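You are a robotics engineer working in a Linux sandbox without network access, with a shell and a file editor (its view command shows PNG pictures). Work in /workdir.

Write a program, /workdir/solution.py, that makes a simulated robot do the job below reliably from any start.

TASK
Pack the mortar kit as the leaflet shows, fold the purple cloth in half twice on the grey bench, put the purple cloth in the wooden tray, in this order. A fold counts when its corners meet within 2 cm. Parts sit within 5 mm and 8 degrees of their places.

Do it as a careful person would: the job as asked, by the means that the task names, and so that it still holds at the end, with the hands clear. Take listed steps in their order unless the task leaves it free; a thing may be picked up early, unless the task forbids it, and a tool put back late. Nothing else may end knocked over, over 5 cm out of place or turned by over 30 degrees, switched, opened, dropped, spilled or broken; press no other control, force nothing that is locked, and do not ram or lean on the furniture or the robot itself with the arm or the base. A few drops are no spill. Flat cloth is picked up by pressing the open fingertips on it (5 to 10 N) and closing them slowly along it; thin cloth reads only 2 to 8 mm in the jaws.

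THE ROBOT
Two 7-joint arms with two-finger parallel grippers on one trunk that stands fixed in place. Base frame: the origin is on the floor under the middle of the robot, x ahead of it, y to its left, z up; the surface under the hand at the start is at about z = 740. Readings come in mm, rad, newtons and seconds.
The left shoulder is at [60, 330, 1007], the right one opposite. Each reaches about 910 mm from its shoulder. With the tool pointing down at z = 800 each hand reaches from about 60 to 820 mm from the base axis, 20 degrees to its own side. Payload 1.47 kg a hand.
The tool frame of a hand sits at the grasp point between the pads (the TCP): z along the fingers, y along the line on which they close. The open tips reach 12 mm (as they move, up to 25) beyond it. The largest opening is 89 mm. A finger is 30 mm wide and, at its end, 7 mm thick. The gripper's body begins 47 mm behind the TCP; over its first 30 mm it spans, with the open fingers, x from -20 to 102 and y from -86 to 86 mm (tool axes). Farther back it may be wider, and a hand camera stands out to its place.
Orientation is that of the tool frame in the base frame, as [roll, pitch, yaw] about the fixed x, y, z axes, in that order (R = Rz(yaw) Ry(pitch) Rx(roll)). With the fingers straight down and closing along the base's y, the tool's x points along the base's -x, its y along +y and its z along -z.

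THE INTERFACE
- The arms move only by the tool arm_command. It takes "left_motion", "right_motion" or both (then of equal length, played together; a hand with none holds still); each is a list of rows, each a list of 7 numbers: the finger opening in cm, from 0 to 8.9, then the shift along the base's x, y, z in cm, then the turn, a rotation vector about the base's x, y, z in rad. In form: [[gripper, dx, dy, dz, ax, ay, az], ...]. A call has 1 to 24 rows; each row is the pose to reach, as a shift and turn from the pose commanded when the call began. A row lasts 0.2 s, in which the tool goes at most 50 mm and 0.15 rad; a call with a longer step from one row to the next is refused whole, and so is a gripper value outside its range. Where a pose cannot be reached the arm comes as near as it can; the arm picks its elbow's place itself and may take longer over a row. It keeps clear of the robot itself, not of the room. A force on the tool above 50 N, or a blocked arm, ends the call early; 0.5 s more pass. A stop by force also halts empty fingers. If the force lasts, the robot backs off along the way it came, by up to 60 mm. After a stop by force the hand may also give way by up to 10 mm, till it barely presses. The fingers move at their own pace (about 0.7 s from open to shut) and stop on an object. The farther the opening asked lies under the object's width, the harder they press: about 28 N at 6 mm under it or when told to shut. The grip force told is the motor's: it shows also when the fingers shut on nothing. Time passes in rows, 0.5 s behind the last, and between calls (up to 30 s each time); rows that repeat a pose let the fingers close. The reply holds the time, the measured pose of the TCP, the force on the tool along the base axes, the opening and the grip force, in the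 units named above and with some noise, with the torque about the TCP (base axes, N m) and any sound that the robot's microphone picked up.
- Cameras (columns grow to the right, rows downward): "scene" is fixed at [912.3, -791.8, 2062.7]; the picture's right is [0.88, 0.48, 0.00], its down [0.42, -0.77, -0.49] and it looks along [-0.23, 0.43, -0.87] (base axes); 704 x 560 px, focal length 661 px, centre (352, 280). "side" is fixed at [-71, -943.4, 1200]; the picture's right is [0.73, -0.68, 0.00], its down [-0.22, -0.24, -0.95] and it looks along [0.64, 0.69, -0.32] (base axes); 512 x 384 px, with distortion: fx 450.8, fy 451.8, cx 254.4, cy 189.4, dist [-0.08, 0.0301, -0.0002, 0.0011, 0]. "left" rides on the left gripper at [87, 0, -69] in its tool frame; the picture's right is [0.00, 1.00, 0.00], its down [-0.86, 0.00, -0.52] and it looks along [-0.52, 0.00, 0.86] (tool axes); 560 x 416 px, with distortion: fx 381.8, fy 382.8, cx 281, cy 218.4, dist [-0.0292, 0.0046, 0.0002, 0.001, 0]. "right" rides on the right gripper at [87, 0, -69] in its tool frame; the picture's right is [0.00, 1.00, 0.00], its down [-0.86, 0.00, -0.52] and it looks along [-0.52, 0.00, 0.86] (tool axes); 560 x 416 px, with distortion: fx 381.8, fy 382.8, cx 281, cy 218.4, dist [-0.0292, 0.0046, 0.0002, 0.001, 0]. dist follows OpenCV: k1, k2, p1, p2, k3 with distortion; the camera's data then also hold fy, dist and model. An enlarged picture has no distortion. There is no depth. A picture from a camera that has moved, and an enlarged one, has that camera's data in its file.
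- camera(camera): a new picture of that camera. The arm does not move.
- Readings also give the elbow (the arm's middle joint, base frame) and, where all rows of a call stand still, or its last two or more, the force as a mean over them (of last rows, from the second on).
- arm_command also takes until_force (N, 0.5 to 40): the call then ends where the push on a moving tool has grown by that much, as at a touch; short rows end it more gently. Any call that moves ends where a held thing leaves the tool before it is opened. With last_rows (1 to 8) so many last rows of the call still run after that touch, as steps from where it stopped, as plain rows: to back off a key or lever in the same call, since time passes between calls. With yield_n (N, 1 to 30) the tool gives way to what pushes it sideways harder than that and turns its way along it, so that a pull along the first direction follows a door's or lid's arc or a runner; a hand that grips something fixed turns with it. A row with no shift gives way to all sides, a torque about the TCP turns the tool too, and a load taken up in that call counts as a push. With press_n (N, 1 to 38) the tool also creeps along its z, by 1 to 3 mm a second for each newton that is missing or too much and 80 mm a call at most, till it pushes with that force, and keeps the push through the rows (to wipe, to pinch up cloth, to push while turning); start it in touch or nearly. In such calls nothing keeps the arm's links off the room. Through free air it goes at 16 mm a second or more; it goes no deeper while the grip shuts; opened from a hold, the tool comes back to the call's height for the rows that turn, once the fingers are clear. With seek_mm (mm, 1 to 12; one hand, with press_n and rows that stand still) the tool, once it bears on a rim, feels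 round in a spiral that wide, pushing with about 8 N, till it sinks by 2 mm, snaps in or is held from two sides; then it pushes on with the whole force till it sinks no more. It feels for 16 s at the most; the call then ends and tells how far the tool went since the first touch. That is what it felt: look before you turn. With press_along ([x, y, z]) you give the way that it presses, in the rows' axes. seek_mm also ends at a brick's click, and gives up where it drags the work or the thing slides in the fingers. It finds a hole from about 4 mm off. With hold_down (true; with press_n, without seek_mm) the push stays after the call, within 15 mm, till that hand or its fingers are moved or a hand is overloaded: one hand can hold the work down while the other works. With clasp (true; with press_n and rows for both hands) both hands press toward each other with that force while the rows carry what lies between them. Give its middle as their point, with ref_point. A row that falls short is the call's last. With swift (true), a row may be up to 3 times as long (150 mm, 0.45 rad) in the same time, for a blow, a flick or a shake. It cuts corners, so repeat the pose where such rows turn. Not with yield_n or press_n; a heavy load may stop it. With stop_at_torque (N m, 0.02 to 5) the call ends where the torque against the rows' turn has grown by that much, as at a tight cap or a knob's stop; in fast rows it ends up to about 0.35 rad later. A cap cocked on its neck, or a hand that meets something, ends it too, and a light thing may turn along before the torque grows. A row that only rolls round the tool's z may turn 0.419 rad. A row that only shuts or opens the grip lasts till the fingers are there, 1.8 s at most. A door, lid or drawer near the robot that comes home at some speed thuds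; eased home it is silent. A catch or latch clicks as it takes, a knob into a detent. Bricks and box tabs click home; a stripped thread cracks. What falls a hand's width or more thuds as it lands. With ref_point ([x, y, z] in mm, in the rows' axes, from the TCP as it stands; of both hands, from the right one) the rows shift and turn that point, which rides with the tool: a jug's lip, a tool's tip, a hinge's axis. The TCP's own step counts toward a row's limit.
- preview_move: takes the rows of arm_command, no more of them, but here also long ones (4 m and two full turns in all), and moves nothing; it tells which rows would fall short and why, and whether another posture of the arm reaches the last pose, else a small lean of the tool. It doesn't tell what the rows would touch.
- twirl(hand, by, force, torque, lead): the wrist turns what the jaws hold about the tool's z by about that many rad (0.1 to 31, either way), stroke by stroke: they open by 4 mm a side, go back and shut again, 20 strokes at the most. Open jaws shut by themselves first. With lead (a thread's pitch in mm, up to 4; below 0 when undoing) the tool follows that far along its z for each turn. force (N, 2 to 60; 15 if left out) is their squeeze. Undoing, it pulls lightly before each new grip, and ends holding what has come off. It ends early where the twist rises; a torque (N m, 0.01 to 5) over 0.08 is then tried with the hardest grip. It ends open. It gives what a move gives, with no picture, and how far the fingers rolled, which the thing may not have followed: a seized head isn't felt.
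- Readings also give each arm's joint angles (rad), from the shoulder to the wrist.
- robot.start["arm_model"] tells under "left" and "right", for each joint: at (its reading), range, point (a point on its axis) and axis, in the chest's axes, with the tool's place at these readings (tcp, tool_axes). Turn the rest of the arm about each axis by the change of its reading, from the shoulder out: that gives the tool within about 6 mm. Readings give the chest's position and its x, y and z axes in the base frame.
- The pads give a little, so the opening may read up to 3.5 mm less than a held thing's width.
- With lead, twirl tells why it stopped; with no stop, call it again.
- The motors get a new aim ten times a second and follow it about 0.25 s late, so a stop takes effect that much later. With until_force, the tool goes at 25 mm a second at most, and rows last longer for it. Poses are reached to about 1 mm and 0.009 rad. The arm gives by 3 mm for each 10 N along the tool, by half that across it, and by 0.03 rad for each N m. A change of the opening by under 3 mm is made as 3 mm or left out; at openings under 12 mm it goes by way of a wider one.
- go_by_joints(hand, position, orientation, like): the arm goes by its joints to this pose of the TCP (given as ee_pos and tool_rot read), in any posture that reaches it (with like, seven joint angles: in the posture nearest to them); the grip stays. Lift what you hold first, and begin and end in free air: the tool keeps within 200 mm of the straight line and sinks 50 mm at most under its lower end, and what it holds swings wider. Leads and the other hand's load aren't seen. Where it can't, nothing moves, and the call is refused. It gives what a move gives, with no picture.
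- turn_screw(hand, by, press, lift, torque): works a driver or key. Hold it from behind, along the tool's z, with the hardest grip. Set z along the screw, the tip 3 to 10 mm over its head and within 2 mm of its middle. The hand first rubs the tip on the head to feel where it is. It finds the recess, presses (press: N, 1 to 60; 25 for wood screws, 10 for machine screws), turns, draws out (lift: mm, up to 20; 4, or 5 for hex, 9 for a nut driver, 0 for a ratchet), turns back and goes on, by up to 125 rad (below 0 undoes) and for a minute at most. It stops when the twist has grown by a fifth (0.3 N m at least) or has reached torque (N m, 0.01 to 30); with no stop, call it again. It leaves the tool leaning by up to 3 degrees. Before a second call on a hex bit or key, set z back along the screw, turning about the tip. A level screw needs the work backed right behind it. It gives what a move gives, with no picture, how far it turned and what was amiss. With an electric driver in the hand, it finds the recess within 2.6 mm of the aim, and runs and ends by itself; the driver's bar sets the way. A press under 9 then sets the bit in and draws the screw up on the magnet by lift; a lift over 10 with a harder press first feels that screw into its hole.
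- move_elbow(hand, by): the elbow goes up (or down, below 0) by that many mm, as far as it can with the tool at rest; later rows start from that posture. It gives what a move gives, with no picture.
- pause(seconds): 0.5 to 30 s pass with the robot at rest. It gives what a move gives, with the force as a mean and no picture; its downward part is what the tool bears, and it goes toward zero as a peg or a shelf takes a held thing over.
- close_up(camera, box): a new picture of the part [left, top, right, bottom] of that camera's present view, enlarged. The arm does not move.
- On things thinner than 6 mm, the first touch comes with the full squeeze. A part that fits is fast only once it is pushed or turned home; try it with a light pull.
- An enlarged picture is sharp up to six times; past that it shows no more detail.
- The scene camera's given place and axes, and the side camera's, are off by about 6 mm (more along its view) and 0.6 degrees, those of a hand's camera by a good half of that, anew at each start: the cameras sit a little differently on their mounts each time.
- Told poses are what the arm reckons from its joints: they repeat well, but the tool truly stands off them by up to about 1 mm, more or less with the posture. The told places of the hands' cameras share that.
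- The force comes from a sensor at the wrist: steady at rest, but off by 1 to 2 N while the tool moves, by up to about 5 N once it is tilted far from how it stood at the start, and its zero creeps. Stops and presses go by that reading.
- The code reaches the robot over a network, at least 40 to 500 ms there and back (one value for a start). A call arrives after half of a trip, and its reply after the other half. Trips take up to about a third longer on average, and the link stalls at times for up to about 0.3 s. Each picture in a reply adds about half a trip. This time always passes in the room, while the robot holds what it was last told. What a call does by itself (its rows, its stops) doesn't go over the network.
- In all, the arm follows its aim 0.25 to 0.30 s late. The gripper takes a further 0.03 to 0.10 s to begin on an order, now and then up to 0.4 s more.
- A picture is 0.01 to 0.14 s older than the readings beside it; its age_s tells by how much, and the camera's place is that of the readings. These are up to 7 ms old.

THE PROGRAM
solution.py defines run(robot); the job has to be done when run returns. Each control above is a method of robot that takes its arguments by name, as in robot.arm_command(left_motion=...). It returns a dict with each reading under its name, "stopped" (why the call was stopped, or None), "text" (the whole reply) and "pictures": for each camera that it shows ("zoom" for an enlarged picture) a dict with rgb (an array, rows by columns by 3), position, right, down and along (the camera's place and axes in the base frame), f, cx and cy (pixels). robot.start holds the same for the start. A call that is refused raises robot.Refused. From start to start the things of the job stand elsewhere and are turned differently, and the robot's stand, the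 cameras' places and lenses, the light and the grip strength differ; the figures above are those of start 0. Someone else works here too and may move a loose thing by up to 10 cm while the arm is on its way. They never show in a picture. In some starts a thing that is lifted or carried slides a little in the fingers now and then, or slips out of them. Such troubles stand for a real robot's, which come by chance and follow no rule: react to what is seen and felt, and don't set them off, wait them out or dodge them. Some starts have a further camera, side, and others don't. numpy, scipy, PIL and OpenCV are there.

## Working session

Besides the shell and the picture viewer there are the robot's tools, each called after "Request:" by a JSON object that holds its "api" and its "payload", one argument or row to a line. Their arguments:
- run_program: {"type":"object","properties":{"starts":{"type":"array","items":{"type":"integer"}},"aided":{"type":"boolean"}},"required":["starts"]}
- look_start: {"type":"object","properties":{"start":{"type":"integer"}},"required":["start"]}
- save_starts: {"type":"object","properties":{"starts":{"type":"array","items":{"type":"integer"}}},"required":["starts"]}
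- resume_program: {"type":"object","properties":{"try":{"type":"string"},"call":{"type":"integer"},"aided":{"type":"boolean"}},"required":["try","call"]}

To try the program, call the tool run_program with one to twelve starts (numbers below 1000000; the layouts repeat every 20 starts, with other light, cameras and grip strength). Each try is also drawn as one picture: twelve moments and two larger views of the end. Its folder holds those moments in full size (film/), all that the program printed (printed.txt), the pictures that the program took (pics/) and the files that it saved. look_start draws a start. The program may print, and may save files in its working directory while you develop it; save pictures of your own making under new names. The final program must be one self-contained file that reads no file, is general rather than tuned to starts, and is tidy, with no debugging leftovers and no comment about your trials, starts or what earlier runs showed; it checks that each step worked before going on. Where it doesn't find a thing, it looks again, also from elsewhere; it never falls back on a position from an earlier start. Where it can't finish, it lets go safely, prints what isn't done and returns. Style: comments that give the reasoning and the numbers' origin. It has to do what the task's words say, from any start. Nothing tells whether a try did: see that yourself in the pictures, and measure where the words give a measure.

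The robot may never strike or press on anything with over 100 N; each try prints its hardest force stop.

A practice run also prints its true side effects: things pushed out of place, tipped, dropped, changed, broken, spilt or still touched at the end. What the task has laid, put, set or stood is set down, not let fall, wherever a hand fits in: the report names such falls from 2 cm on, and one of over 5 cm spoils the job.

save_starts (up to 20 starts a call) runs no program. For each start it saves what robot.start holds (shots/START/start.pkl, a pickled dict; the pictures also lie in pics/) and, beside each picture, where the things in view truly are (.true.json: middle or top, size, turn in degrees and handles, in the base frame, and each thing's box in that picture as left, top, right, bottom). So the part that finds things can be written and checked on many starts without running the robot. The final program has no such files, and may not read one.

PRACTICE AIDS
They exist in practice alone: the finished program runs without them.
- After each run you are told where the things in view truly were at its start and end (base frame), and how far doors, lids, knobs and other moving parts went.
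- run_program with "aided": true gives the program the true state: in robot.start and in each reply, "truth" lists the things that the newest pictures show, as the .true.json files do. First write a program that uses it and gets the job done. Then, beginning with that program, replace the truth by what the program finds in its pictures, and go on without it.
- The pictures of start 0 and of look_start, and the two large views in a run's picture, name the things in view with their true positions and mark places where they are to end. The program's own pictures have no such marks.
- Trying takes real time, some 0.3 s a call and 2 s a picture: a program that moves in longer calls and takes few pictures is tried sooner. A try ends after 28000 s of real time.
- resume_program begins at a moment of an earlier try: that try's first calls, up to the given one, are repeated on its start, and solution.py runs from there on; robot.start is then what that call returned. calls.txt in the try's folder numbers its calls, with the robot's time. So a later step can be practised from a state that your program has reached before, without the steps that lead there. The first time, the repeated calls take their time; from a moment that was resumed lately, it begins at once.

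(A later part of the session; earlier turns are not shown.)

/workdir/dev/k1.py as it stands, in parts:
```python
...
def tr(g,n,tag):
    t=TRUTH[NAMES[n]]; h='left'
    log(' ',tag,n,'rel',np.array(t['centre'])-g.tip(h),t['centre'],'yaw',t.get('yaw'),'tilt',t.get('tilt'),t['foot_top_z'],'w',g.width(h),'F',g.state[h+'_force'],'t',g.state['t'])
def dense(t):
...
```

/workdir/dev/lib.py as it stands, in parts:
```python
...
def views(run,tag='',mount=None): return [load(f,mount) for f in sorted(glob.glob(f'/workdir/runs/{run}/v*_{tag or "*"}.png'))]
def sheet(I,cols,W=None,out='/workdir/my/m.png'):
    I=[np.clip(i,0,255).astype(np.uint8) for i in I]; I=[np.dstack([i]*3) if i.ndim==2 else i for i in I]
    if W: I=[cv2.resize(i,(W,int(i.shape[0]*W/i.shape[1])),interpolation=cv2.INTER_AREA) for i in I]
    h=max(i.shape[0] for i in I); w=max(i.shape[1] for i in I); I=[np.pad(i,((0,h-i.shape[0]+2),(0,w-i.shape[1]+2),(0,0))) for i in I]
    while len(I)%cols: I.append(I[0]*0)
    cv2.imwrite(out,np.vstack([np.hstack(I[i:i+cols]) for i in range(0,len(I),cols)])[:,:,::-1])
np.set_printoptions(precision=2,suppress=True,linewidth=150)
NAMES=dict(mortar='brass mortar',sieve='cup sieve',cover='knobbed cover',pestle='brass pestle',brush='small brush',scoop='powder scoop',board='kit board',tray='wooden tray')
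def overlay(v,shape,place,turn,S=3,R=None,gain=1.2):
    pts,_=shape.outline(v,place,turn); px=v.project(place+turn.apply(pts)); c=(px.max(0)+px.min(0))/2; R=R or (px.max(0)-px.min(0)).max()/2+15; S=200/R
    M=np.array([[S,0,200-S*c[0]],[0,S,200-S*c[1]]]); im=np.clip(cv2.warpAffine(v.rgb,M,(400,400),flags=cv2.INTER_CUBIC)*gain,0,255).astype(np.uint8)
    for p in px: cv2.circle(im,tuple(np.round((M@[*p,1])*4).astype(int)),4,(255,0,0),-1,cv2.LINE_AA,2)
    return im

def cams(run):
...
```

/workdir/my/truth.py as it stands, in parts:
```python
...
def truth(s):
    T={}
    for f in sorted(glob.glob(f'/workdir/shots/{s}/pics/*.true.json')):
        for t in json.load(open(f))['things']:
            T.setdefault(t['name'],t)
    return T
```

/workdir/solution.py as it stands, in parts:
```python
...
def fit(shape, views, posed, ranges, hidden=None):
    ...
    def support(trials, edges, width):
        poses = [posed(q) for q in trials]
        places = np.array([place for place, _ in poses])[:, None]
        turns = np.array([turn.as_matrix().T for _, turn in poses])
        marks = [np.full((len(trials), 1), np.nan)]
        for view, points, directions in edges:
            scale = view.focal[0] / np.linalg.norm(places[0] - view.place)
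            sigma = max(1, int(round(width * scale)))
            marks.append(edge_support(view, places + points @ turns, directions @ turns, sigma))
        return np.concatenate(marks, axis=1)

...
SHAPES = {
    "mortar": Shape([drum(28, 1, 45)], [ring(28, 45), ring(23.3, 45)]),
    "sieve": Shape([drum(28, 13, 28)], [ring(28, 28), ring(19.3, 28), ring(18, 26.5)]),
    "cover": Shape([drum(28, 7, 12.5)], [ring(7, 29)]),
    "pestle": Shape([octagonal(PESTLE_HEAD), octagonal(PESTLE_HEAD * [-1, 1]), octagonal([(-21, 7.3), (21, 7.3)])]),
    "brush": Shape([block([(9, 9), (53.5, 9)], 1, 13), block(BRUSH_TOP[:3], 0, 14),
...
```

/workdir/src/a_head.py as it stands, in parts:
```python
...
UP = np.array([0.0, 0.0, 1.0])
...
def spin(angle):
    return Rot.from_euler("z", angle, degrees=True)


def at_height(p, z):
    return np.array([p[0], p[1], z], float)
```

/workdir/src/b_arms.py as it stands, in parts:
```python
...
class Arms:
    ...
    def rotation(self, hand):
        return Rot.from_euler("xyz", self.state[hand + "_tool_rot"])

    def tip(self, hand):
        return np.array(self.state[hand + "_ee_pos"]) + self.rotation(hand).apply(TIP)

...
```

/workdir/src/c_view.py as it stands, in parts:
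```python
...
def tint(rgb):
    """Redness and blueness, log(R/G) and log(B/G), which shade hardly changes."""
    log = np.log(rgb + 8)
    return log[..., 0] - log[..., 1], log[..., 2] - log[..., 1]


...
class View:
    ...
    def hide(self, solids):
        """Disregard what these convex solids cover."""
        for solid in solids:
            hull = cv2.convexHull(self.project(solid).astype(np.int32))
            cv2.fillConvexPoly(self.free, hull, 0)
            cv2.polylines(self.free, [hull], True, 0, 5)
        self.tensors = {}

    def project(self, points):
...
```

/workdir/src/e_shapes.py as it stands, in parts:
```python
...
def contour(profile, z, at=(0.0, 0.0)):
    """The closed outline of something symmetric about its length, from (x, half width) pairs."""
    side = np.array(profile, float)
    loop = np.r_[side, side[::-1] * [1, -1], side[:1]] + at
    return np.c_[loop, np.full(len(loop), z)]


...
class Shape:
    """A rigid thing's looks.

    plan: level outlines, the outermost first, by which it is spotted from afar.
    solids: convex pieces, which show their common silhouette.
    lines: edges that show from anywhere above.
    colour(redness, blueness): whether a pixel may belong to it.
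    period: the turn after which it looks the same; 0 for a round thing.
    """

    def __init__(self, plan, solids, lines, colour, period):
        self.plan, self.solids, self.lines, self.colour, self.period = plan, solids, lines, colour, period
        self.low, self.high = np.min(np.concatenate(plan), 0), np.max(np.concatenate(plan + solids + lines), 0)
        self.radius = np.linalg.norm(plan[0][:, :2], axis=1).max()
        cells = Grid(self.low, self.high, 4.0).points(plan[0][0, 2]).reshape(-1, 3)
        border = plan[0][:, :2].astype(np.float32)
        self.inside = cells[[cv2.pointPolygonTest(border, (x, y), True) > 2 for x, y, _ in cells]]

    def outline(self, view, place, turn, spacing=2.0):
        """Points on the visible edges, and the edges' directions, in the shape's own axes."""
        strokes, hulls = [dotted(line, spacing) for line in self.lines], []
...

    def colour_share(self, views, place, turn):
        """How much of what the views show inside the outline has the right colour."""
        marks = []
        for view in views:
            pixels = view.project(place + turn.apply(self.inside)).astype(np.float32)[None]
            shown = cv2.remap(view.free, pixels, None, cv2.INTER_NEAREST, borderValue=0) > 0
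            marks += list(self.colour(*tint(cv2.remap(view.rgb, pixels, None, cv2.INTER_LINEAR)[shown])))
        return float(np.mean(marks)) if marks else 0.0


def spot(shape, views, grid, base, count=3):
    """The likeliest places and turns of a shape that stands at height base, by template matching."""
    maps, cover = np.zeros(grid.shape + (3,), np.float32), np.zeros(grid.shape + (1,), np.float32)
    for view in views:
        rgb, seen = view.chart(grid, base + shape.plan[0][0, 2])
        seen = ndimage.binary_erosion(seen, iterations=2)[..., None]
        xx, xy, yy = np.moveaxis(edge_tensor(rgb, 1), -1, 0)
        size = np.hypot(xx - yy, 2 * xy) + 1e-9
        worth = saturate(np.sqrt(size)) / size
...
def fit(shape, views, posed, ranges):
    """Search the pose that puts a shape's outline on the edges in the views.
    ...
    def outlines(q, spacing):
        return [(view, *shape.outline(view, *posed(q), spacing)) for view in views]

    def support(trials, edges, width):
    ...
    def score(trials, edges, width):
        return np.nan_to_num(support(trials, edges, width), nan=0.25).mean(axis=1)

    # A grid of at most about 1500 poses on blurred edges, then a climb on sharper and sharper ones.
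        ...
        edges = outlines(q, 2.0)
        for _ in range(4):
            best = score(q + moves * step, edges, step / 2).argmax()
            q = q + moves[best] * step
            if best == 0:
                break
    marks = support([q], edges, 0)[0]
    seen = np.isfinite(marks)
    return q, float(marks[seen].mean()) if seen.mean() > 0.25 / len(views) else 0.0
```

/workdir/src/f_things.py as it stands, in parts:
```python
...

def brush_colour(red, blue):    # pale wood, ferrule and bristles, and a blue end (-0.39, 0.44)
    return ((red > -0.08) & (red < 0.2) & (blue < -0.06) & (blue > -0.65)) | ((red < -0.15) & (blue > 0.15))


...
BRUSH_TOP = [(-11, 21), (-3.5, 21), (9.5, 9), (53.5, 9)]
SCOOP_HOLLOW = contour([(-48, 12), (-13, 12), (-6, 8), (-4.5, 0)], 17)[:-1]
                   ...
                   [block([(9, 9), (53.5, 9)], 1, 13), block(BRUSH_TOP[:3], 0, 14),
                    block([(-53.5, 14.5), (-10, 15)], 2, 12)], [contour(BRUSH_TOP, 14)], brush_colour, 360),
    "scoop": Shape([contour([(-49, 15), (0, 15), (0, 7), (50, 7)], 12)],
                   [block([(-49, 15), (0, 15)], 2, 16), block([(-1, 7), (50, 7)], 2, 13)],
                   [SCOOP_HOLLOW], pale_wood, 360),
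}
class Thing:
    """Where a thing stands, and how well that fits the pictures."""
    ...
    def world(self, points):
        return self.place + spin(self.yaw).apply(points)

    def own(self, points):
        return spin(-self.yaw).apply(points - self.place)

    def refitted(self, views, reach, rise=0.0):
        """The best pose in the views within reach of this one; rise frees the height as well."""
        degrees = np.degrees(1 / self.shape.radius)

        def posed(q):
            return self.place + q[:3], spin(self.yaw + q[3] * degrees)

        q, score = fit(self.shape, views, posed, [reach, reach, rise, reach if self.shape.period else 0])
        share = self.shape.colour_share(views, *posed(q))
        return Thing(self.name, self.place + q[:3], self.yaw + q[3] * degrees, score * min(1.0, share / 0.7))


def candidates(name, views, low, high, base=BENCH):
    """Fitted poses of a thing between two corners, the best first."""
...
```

```bash
cd /workdir; python3 - <<'E'
s=open('src/e_shapes.py').read()
s=s.replace("""        return [(view, *shape.outline(view, *posed(q), spacing)) for view in views]
""","""        found = [(view, *shape.outline(view, *posed(q), spacing)) for view in views]
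        return [entry for entry in found if len(entry[1])]
""").replace("        marks = []\n        for view, points","        marks = [np.full((len(trials), 1), np.nan)]\n        for view, points")
open('src/e_shapes.py','w').write(s)
E
cat > /tmp/a.py <<'E'
exec(open('/workdir/dev/lib.py').read())
for s in map(int,sys.argv[1:]):
    r=f'031_start{s}'; C=cams(r); V=views(r,'sl',C['l']); T={}
    for v in V: T.update(v.truth)
    o=f'{s}'
    for n in list(SHAPES)[2:]:
        t=T[NAMES[n]]; c=candidates(n,V,(230,-320),(760,640))
        who=lambda k:min([(np.linalg.norm((k.place-T[NAMES[m]]['centre'])[:2]),m) for m in list(SHAPES)[2:]])
        fl=Thing(n,c[0].place,c[0].yaw+180).refitted(V,6).score if n in('brush','scoop') else 0
        o+=f' |{n[:3]}:'+' '.join(f'{who(k)[1][:3]}{who(k)[0]:.0f}={k.score:.2f}' for k in c if k.score>.33)+(f' fl{fl:.2f}' if fl else '')
    print(o)
E
(OMP_NUM_THREADS=1 python3 /tmp/a.py 22 23 24 25 26 & OMP_NUM_THREADS=1 python3 /tmp/a.py 27 28 29 30 31; wait) 2>&1 | sort
```

```text
22 |mor:mor0=0.68 |sie:sie1=0.64 |cov:cov1=0.53 |pes:pes1=0.72 |bru:bru0=0.53 sco4=0.40 fl0.29 |sco:sco1=0.53 fl0.32
23 |mor:mor0=0.65 |sie:sie0=0.61 |cov:cov0=0.58 |pes:pes1=0.70 sco324=0.50 sco383=0.49 |bru:bru1=0.47 sco4=0.35 sco387=0.34 fl0.23 |sco:sco1=0.54 sco383=0.42 sco321=0.42 fl0.33
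24 |mor:mor1=0.65 |sie:sie2=0.58 |cov:cov1=0.56 |pes:pes2=0.72 sco356=0.50 sco356=0.44 |bru:bru1=0.52 sco5=0.41 sco5=0.39 fl0.30 |sco:sco1=0.52 sco359=0.36 sco374=0.36 fl0.35
25 |mor:mor1=0.65 |sie:sie1=0.59 |cov:cov0=0.54 |pes:pes1=0.68 sco448=0.47 sco445=0.43 |bru:bru1=0.51 sco4=0.38 fl0.26 |sco:sco1=0.51 sco448=0.34 fl0.37
26 |mor:mor0=0.63 |sie:sie0=0.57 |cov:cov0=0.53 |pes:pes0=0.68 sco330=0.50 sco378=0.44 |bru:bru0=0.46 fl0.27 |sco:sco1=0.47 sco326=0.37 sco415=0.34 fl0.36
27 |mor:mor1=0.68 |sie:sie1=0.65 |cov:cov2=0.59 |pes:pes0=0.71 sco14=0.37 sco346=0.37 |bru:bru2=0.53 fl0.23 |sco:sco1=0.54 fl0.40
28 |mor:mor1=0.62 |sie:sie1=0.60 |cov:cov1=0.58 |pes:pes1=0.69 sco436=0.48 sco471=0.48 |bru:bru1=0.53 fl0.26 |sco:sco0=0.52 sco433=0.38 fl0.25
29 |mor:mor1=0.67 |sie:sie1=0.65 |cov:cov1=0.57 |pes:pes1=0.68 |bru:bru2=0.49 sco5=0.37 fl0.23 |sco:sco1=0.57 fl0.32
30 |mor:mor0=0.62 |sie:sie0=0.58 |cov:cov0=0.57 |pes:pes1=0.72 sco382=0.51 sco465=0.48 |bru:bru1=0.49 sco4=0.37 fl0.28 |sco:sco1=0.49 sco378=0.40 sco464=0.37 fl0.37
31 |mor:mor1=0.64 |sie:sie1=0.61 |cov:cov1=0.57 |pes:pes1=0.70 sco294=0.49 sco311=0.48 |bru:bru1=0.49 fl0.23 |sco:sco0=0.54 sco6=0.49 sco292=0.41 fl0.33
```

```bash
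cd /workdir; python3 - <<'E'
s=open('src/e_shapes.py').read()
s=s.replace("""    period: the turn after which it looks the same; 0 for a round thing.
""","""    period: the turn after which it looks the same; 0 for a round thing.
    end_colours: the colours that the two ends of a long thing must have, the lower x first.
""").replace("def __init__(self, plan, solids, lines, colour, period):","def __init__(self, plan, solids, lines, colour, period, end_colours=()):")
s=s.replace("""        self.inside = cells[[cv2.pointPolygonTest(border, (x, y), True) > 2 for x, y, _ in cells]]
""","""        self.inside = cells[[cv2.pointPolygonTest(border, (x, y), True) > 2 for x, y, _ in cells]]
        self.patches = [(self.inside, colour)] + [(self.inside[side * self.inside[:, 0] > 34], end_colour)
                                                  for side, end_colour in zip((-1, 1), end_colours) if end_colour]
""")
a=s.index("    def colour_share"); b=s.index("def spot(")
s=s[:a]+'''    def colour_share(self, views, place, turn):
        """How much of the worst patch has the right colour, as far as the views show it."""
        shares = []
        for points, colour in self.patches:
            marks = []
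            for view in views:
                pixels = view.project(place + turn.apply(points)).astype(np.float32)[None]
                shown = cv2.remap(view.free, pixels, None, cv2.INTER_NEAREST, borderValue=0) > 0
                marks += list(colour(*tint(cv2.remap(view.rgb, pixels, None, cv2.INTER_LINEAR)[shown])))
            if len(marks) >= 5:
                shares.append(np.mean(marks))
        return float(min(shares, default=0.0))


'''+s[b:]
s=s.replace("""        return np.nan_to_num(support(trials, edges, width), nan=0.25).mean(axis=1)
""","""        # What cannot be seen counts as middling; of equal poses the one nearest the guess wins.
        return np.nan_to_num(support(trials, edges, width), nan=0.25).mean(1) - 1e-4 * np.abs(trials).sum(1)
""")
open('src/e_shapes.py','w').write(s)
s=open('src/f_things.py').read()
s=s.replace('''def brush_colour(red, blue):    # pale wood, ferrule and bristles, and a blue end (-0.39, 0.44)
    return ((red > -0.08) & (red < 0.2) & (blue < -0.06) & (blue > -0.65)) | ((red < -0.15) & (blue > 0.15))
''','''def blue_paint(red, blue):  # the end of the brush's handle (-0.39, 0.44)
    return (red < -0.06) & (blue > 0.12)


def brush_colour(red, blue):    # with pale wood, a yellowish ferrule and bristles
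    return ((red > -0.08) & (red < 0.2) & (blue < -0.06) & (blue > -0.65)) | blue_paint(red, blue)
''').replace("[contour(BRUSH_TOP, 14)], brush_colour, 360),","[contour(BRUSH_TOP, 14)],\n                   brush_colour, 360, (None, blue_paint)),").replace("[SCOOP_HOLLOW], pale_wood, 360),","[SCOOP_HOLLOW], pale_wood, 360, (pale_wood, pale_wood)),").replace("share / 0.7","share / 0.6")
open('src/f_things.py','w').write(s)
E
cat > /tmp/a.py <<'E'
exec(open('/workdir/dev/lib.py').read())
R={}
for s in map(int,sys.argv[1:]):
    r=f'031_start{s}'; C=cams(r)
    for v in views(r,'*-over',C['l'])+views(r,'*-grip',C['l']):
        n,tag=v.name[5:].split('-'); t=v.truth.get(NAMES[n])
        if not t or np.linalg.norm(v.tip-t['centre'])>32: continue
        sh=SHAPES[n]; c=np.array(t['centre'])-UP*t['size'][2]/2; ax=v.rotation.apply([1,0,0]); ay=v.rotation.apply([0,1,0])
        if t['tilt']==0: c[2]=t['foot_top_z'][0]
        def posed(q):
            tilt=Rot.from_rotvec(ay*q[3]/50); return v.tip+tilt.apply(c-v.tip)+ax*q[0]+ay*q[1]+UP*q[2],tilt*spin(t['yaw'])
        q,sc=fit(sh,[v],posed,[8,1.5,6,4]); share=sh.colour_share([v],*posed(q))
        row=[*q,sc,share]
        if tag=='over':
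            p,turn=posed(q); v.hide([p+turn.apply(np.concatenate(sh.solids))])
            for m in list(SHAPES)[2:list(SHAPES).index(n)]:
                u=v.truth.get(NAMES[m])
                if u: v.hide([at_height(u['centre'],u['foot_top_z'][0])+spin(u['yaw']).apply(x) for x in SHAPES[m].solids])
            tb=v.truth.get('kit board') or views(r,'board')[0].truth['kit board']; B=Thing('board',at_height(tb['centre'],740),-90); b=B.refitted([v],3)
            d=b.world(B.own(c))-c; row+=[d@ax,d@ay,b.score,d@ax-q[0],d@ay-q[1]]
        R.setdefault((tag,n),[]).append(row)
for k,a in R.items(): a=np.array(a); print(*k,len(a),'\n  mean',a.mean(0),'\n  sd  ',a.std(0),'minsc',a[:,4:6].min(0),a[:,8].min().round(2) if k[0]=='over' else '')
E
python3 /tmp/a.py 22 23 24 25 26 27 28 29 30 31
```

```text
over mortar 10 
  mean [-0.12  0.23 -0.02 -0.09  0.63  0.97  0.37 -0.03  0.58  0.49 -0.27] 
  sd   [0.83 0.53 0.39 0.13 0.02 0.03 0.79 0.34 0.19 0.29 0.47] minsc [0.6  0.93] 0.0
over sieve 8 
  mean [-0.15  0.17 -0.11 -0.18  0.54  0.98  0.17  0.04  0.65  0.32 -0.13] 
  sd   [0.78 0.51 0.46 0.28 0.02 0.02 0.97 0.33 0.02 0.73 0.45] minsc [0.51 0.95] 0.62
over cover 10 
  mean [ 0.07  0.21  0.06  0.9   0.61  0.95  0.3  -0.17  0.65  0.23 -0.38] 
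  sd   [0.77 0.51 0.64 0.21 0.01 0.06 1.08 0.27 0.01 0.7  0.44] minsc [0.6  0.82] 0.63
over pestle 10 
  mean [ 1.17  0.09  1.24  0.73  0.67  1.    0.49  0.05  0.62 -0.68 -0.04] 
  sd   [0.82 0.49 1.57 1.48 0.04 0.   0.99 0.35 0.05 0.78 0.42] minsc [0.61 0.99] 0.54
over brush 10 
  mean [ 2.7   0.28 -0.27  0.36  0.57  0.84  0.39  0.41  0.6  -2.31  0.13] 
  sd   [3.21 0.65 2.77 2.77 0.05 0.05 0.87 0.39 0.04 2.62 0.45] minsc [0.47 0.8 ] 0.55
over scoop 10 
  mean [-0.21  0.16 -0.83 -0.38  0.56  0.6  -0.16  0.34  0.    0.05  0.18] 
  sd   [0.39 0.39 0.6  1.79 0.05 0.04 0.43 0.55 0.   0.38 0.33] minsc [0.45 0.56] 0.0
grip mortar 10 
  mean [-1.35  0.01 -1.75  0.01  0.53  0.97] 
  sd   [1.33 0.46 2.22 0.58 0.05 0.02] minsc [0.46 0.94] 
grip sieve 11 
  mean [-0.24  0.2  -0.25 -0.35  0.51  0.99] 
  sd   [0.79 0.39 0.34 0.2  0.02 0.02] minsc [0.49 0.95] 
grip cover 11 
  mean [0.09 0.23 0.25 0.91 0.57 0.99] 
  sd   [0.51 0.5  0.3  0.22 0.01 0.01] minsc [0.56 0.98] 
grip pestle 11 
  mean [ 0.52  0.46 -0.71  2.22  0.61  0.96] 
  sd   [0.48 0.81 0.88 1.27 0.01 0.1 ] minsc [0.58 0.64] 
grip brush 12 
  mean [-0.99  0.65 -1.49 -0.91  0.34  0.66] 
  sd   [2.04 0.38 1.75 1.65 0.24 0.17] minsc [0.   0.27] 
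grip scoop 11 
  mean [-0.98  0.15 -1.73 -1.1   0.49  0.86] 
  sd   [1.09 0.47 0.79 1.63 0.05 0.12] minsc [0.39 0.56] 
```

```bash
cd /workdir; sed -i 's|if seen.mean() > 0.25 / len(views) else 0.0|if seen.sum() > min(80, 0.25 * len(marks) / len(views)) else 0.0|' src/e_shapes.py; cat > /tmp/a.py <<'E'
exec(open('/workdir/dev/lib.py').read())
R={}; I=[]
for s in map(int,sys.argv[1:]):
    r=f'031_start{s}'; C=cams(r)
    for v in views(r,'*-over',C['l']):
        n,tag=v.name[5:].split('-'); t=v.truth.get(NAMES[n])
        if not t or np.linalg.norm(v.tip-t['centre'])>32 or not SHAPES[n].period: continue
        sh=SHAPES[n]; c=np.array(t['centre'])-UP*t['size'][2]/2; ax=v.rotation.apply([1,0,0]); ay=v.rotation.apply([0,1,0])
        c[2]=v.tip[2]-6
        def posed(q):
            tilt=Rot.from_rotvec(ay*q[3]/50); return v.tip+tilt.apply(c-v.tip)+ax*q[0]+ay*q[1]+UP*q[2],tilt*spin(t['yaw'])
        q2,sc2=fit(sh,[v],posed,[8,1.5,6,4]); q,sc=fit(sh,[v],posed,[8,1.5,0,0])
        if n=='brush' and s<26: I+=[overlay(v,sh,*posed(q),gain=1.5),overlay(v,sh,*posed(q2),gain=1.5)]
        p,turn=posed(q); v.hide([p+turn.apply(np.concatenate(sh.solids))])
        for m in list(SHAPES)[2:list(SHAPES).index(n)]:
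                u=v.truth.get(NAMES[m])
                if u: v.hide([at_height(u['centre'],u['foot_top_z'][0])+spin(u['yaw']).apply(x) for x in SHAPES[m].solids])
        tb=v.truth.get('kit board') or views(r,'board')[0].truth['kit board']; B=Thing('board',at_height(tb['centre'],740),-90); b=B.refitted([v],3)
        d=b.world(B.own(c))-c
        R.setdefault(n,[]).append([s,np.sign(ax[1]),t['tilt'],*q[:2],sc,*q2,sc2-sc,d@ax,b.score,d@ax-q[0]])
for k,a in R.items(): print(k); print(np.array(a))
sheet(I,4)
E
python3 /tmp/a.py 22 23 24 25 26 27 28 29 30 31
```

```text
pestle
[[22.    1.    0.    0.19  0.66  0.67  0.38  0.66  0.38  0.57  0.01 -0.81  0.69 -0.99]
 [23.   -1.    0.    0.19 -0.38  0.59  0.76 -0.38  1.14  0.96  0.04  1.01  0.55  0.82]
 [24.   -1.    0.    1.99  0.84  0.6   2.57  0.84  0.13  1.62  0.03  2.75  0.56  0.76]
 [25.    1.    0.    0.66  0.75  0.62  1.62  0.47  3.3  -0.66  0.09 -0.21  0.68 -0.87]
 [26.   -1.    0.   -1.24 -0.09  0.62 -0.48  0.09  4.17 -2.09  0.05  0.06  0.54  1.3 ]
 [27.    1.    0.    0.66 -0.47  0.69  1.8  -0.85  2.09  1.04  0.05  0.04  0.66 -0.62]
 [28.    1.    0.    0.77 -0.19  0.68  1.14 -0.09  0.76  0.2   0.01  0.78  0.64  0.01]
 [29.   -1.    0.    0.96 -0.38  0.64  1.71 -0.28 -0.55  2.67  0.01  1.38  0.59  0.43]
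 [30.    1.    0.    0.66  0.09  0.68  0.86  0.09  1.9  -1.03  0.02 -0.56  0.67 -1.22]
 [31.    1.    0.    0.28  0.47  0.65  0.95  0.38  1.12  0.95  0.02  0.64  0.63  0.35]]
brush
[[22.    1.    0.   -0.47  0.09  0.59 -0.47  0.09 -0.28  0.48  0.01 -0.58  0.64 -0.11]
 [23.   -1.    0.   -0.3  -0.56  0.    7.33 -0.74  3.76 -3.05  0.52  0.87  0.57  1.17]
 [24.    1.    0.   -0.75  0.56  0.61 -0.66  0.57  0.    0.2   0.01 -1.2   0.61 -0.45]
 [25.    1.    0.    0.    0.47  0.57  0.    0.47 -0.19  0.28  0.01 -0.27  0.64 -0.27]
 [26.   -1.    0.    5.9   0.38  0.54  6.95  0.38  4.03 -3.62  0.05  0.34  0.55 -5.55]
 [27.   -1.    0.    7.72 -0.66  0.54  6.48 -0.19 -5.43  4.76 -0.06  1.88  0.59 -5.84]
 [28.    1.    0.    0.47 -0.56  0.56  0.19 -0.57 -0.84  0.1   0.03  0.38  0.58 -0.09]
 [29.    1.    0.    1.24  1.5   0.58  1.14  1.5  -0.38  0.38  0.01  0.2   0.65 -1.04]
 [30.   -1.    0.    0.96  0.38  0.    7.99  0.84  3.11 -3.91  0.58  1.33  0.55  0.37]
 [31.    1.    0.    0.86  0.47  0.56  0.86  0.38 -0.19  0.57  0.01  0.85  0.64 -0.01]]
scoop
[[22.   -1.    0.   -1.33 -0.19  0.47  0.85 -0.28  2.47  0.58  0.03 -0.31  0.6   1.03]
 [23.    1.    0.    0.38  0.56  0.57  0.19  0.47  0.   -1.43  0.02 -0.13  0.64 -0.5 ]
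 [24.    1.    1.    0.47  0.    0.55 -1.14  0.09 -1.59 -1.71  0.03 -1.19  0.7  -1.65]
 [25.    1.    0.    0.47  0.47  0.56 -0.29  0.38 -0.74 -2.38  0.02 -0.4   0.63 -0.87]
 [26.    1.    3.    2.48  0.38  0.47  0.38  0.28 -3.    0.76  0.09  0.05  0.61 -2.43]
 [27.    1.    0.    0.75 -0.47  0.6  -0.76 -0.38 -1.48 -1.32  0.01 -0.52  0.66 -1.27]
 [28.    1.    3.    3.21  0.    0.42 -0.38 -0.19 -3.27  1.52  0.15  0.39  0.68 -2.82]
 [29.    1.    0.    0.68  0.94  0.54 -0.09  0.93 -0.76 -2.94  0.02  0.25  0.66 -0.43]
 [30.    1.    0.    0.77 -0.28  0.57 -0.1  -0.19 -0.93 -1.71  0.01 -0.38  0.68 -1.15]
 [31.   -1.    0.    0.09  0.19  0.44  0.    0.19 -0.57  0.95  0.01  0.27  0.62  0.18]]
```

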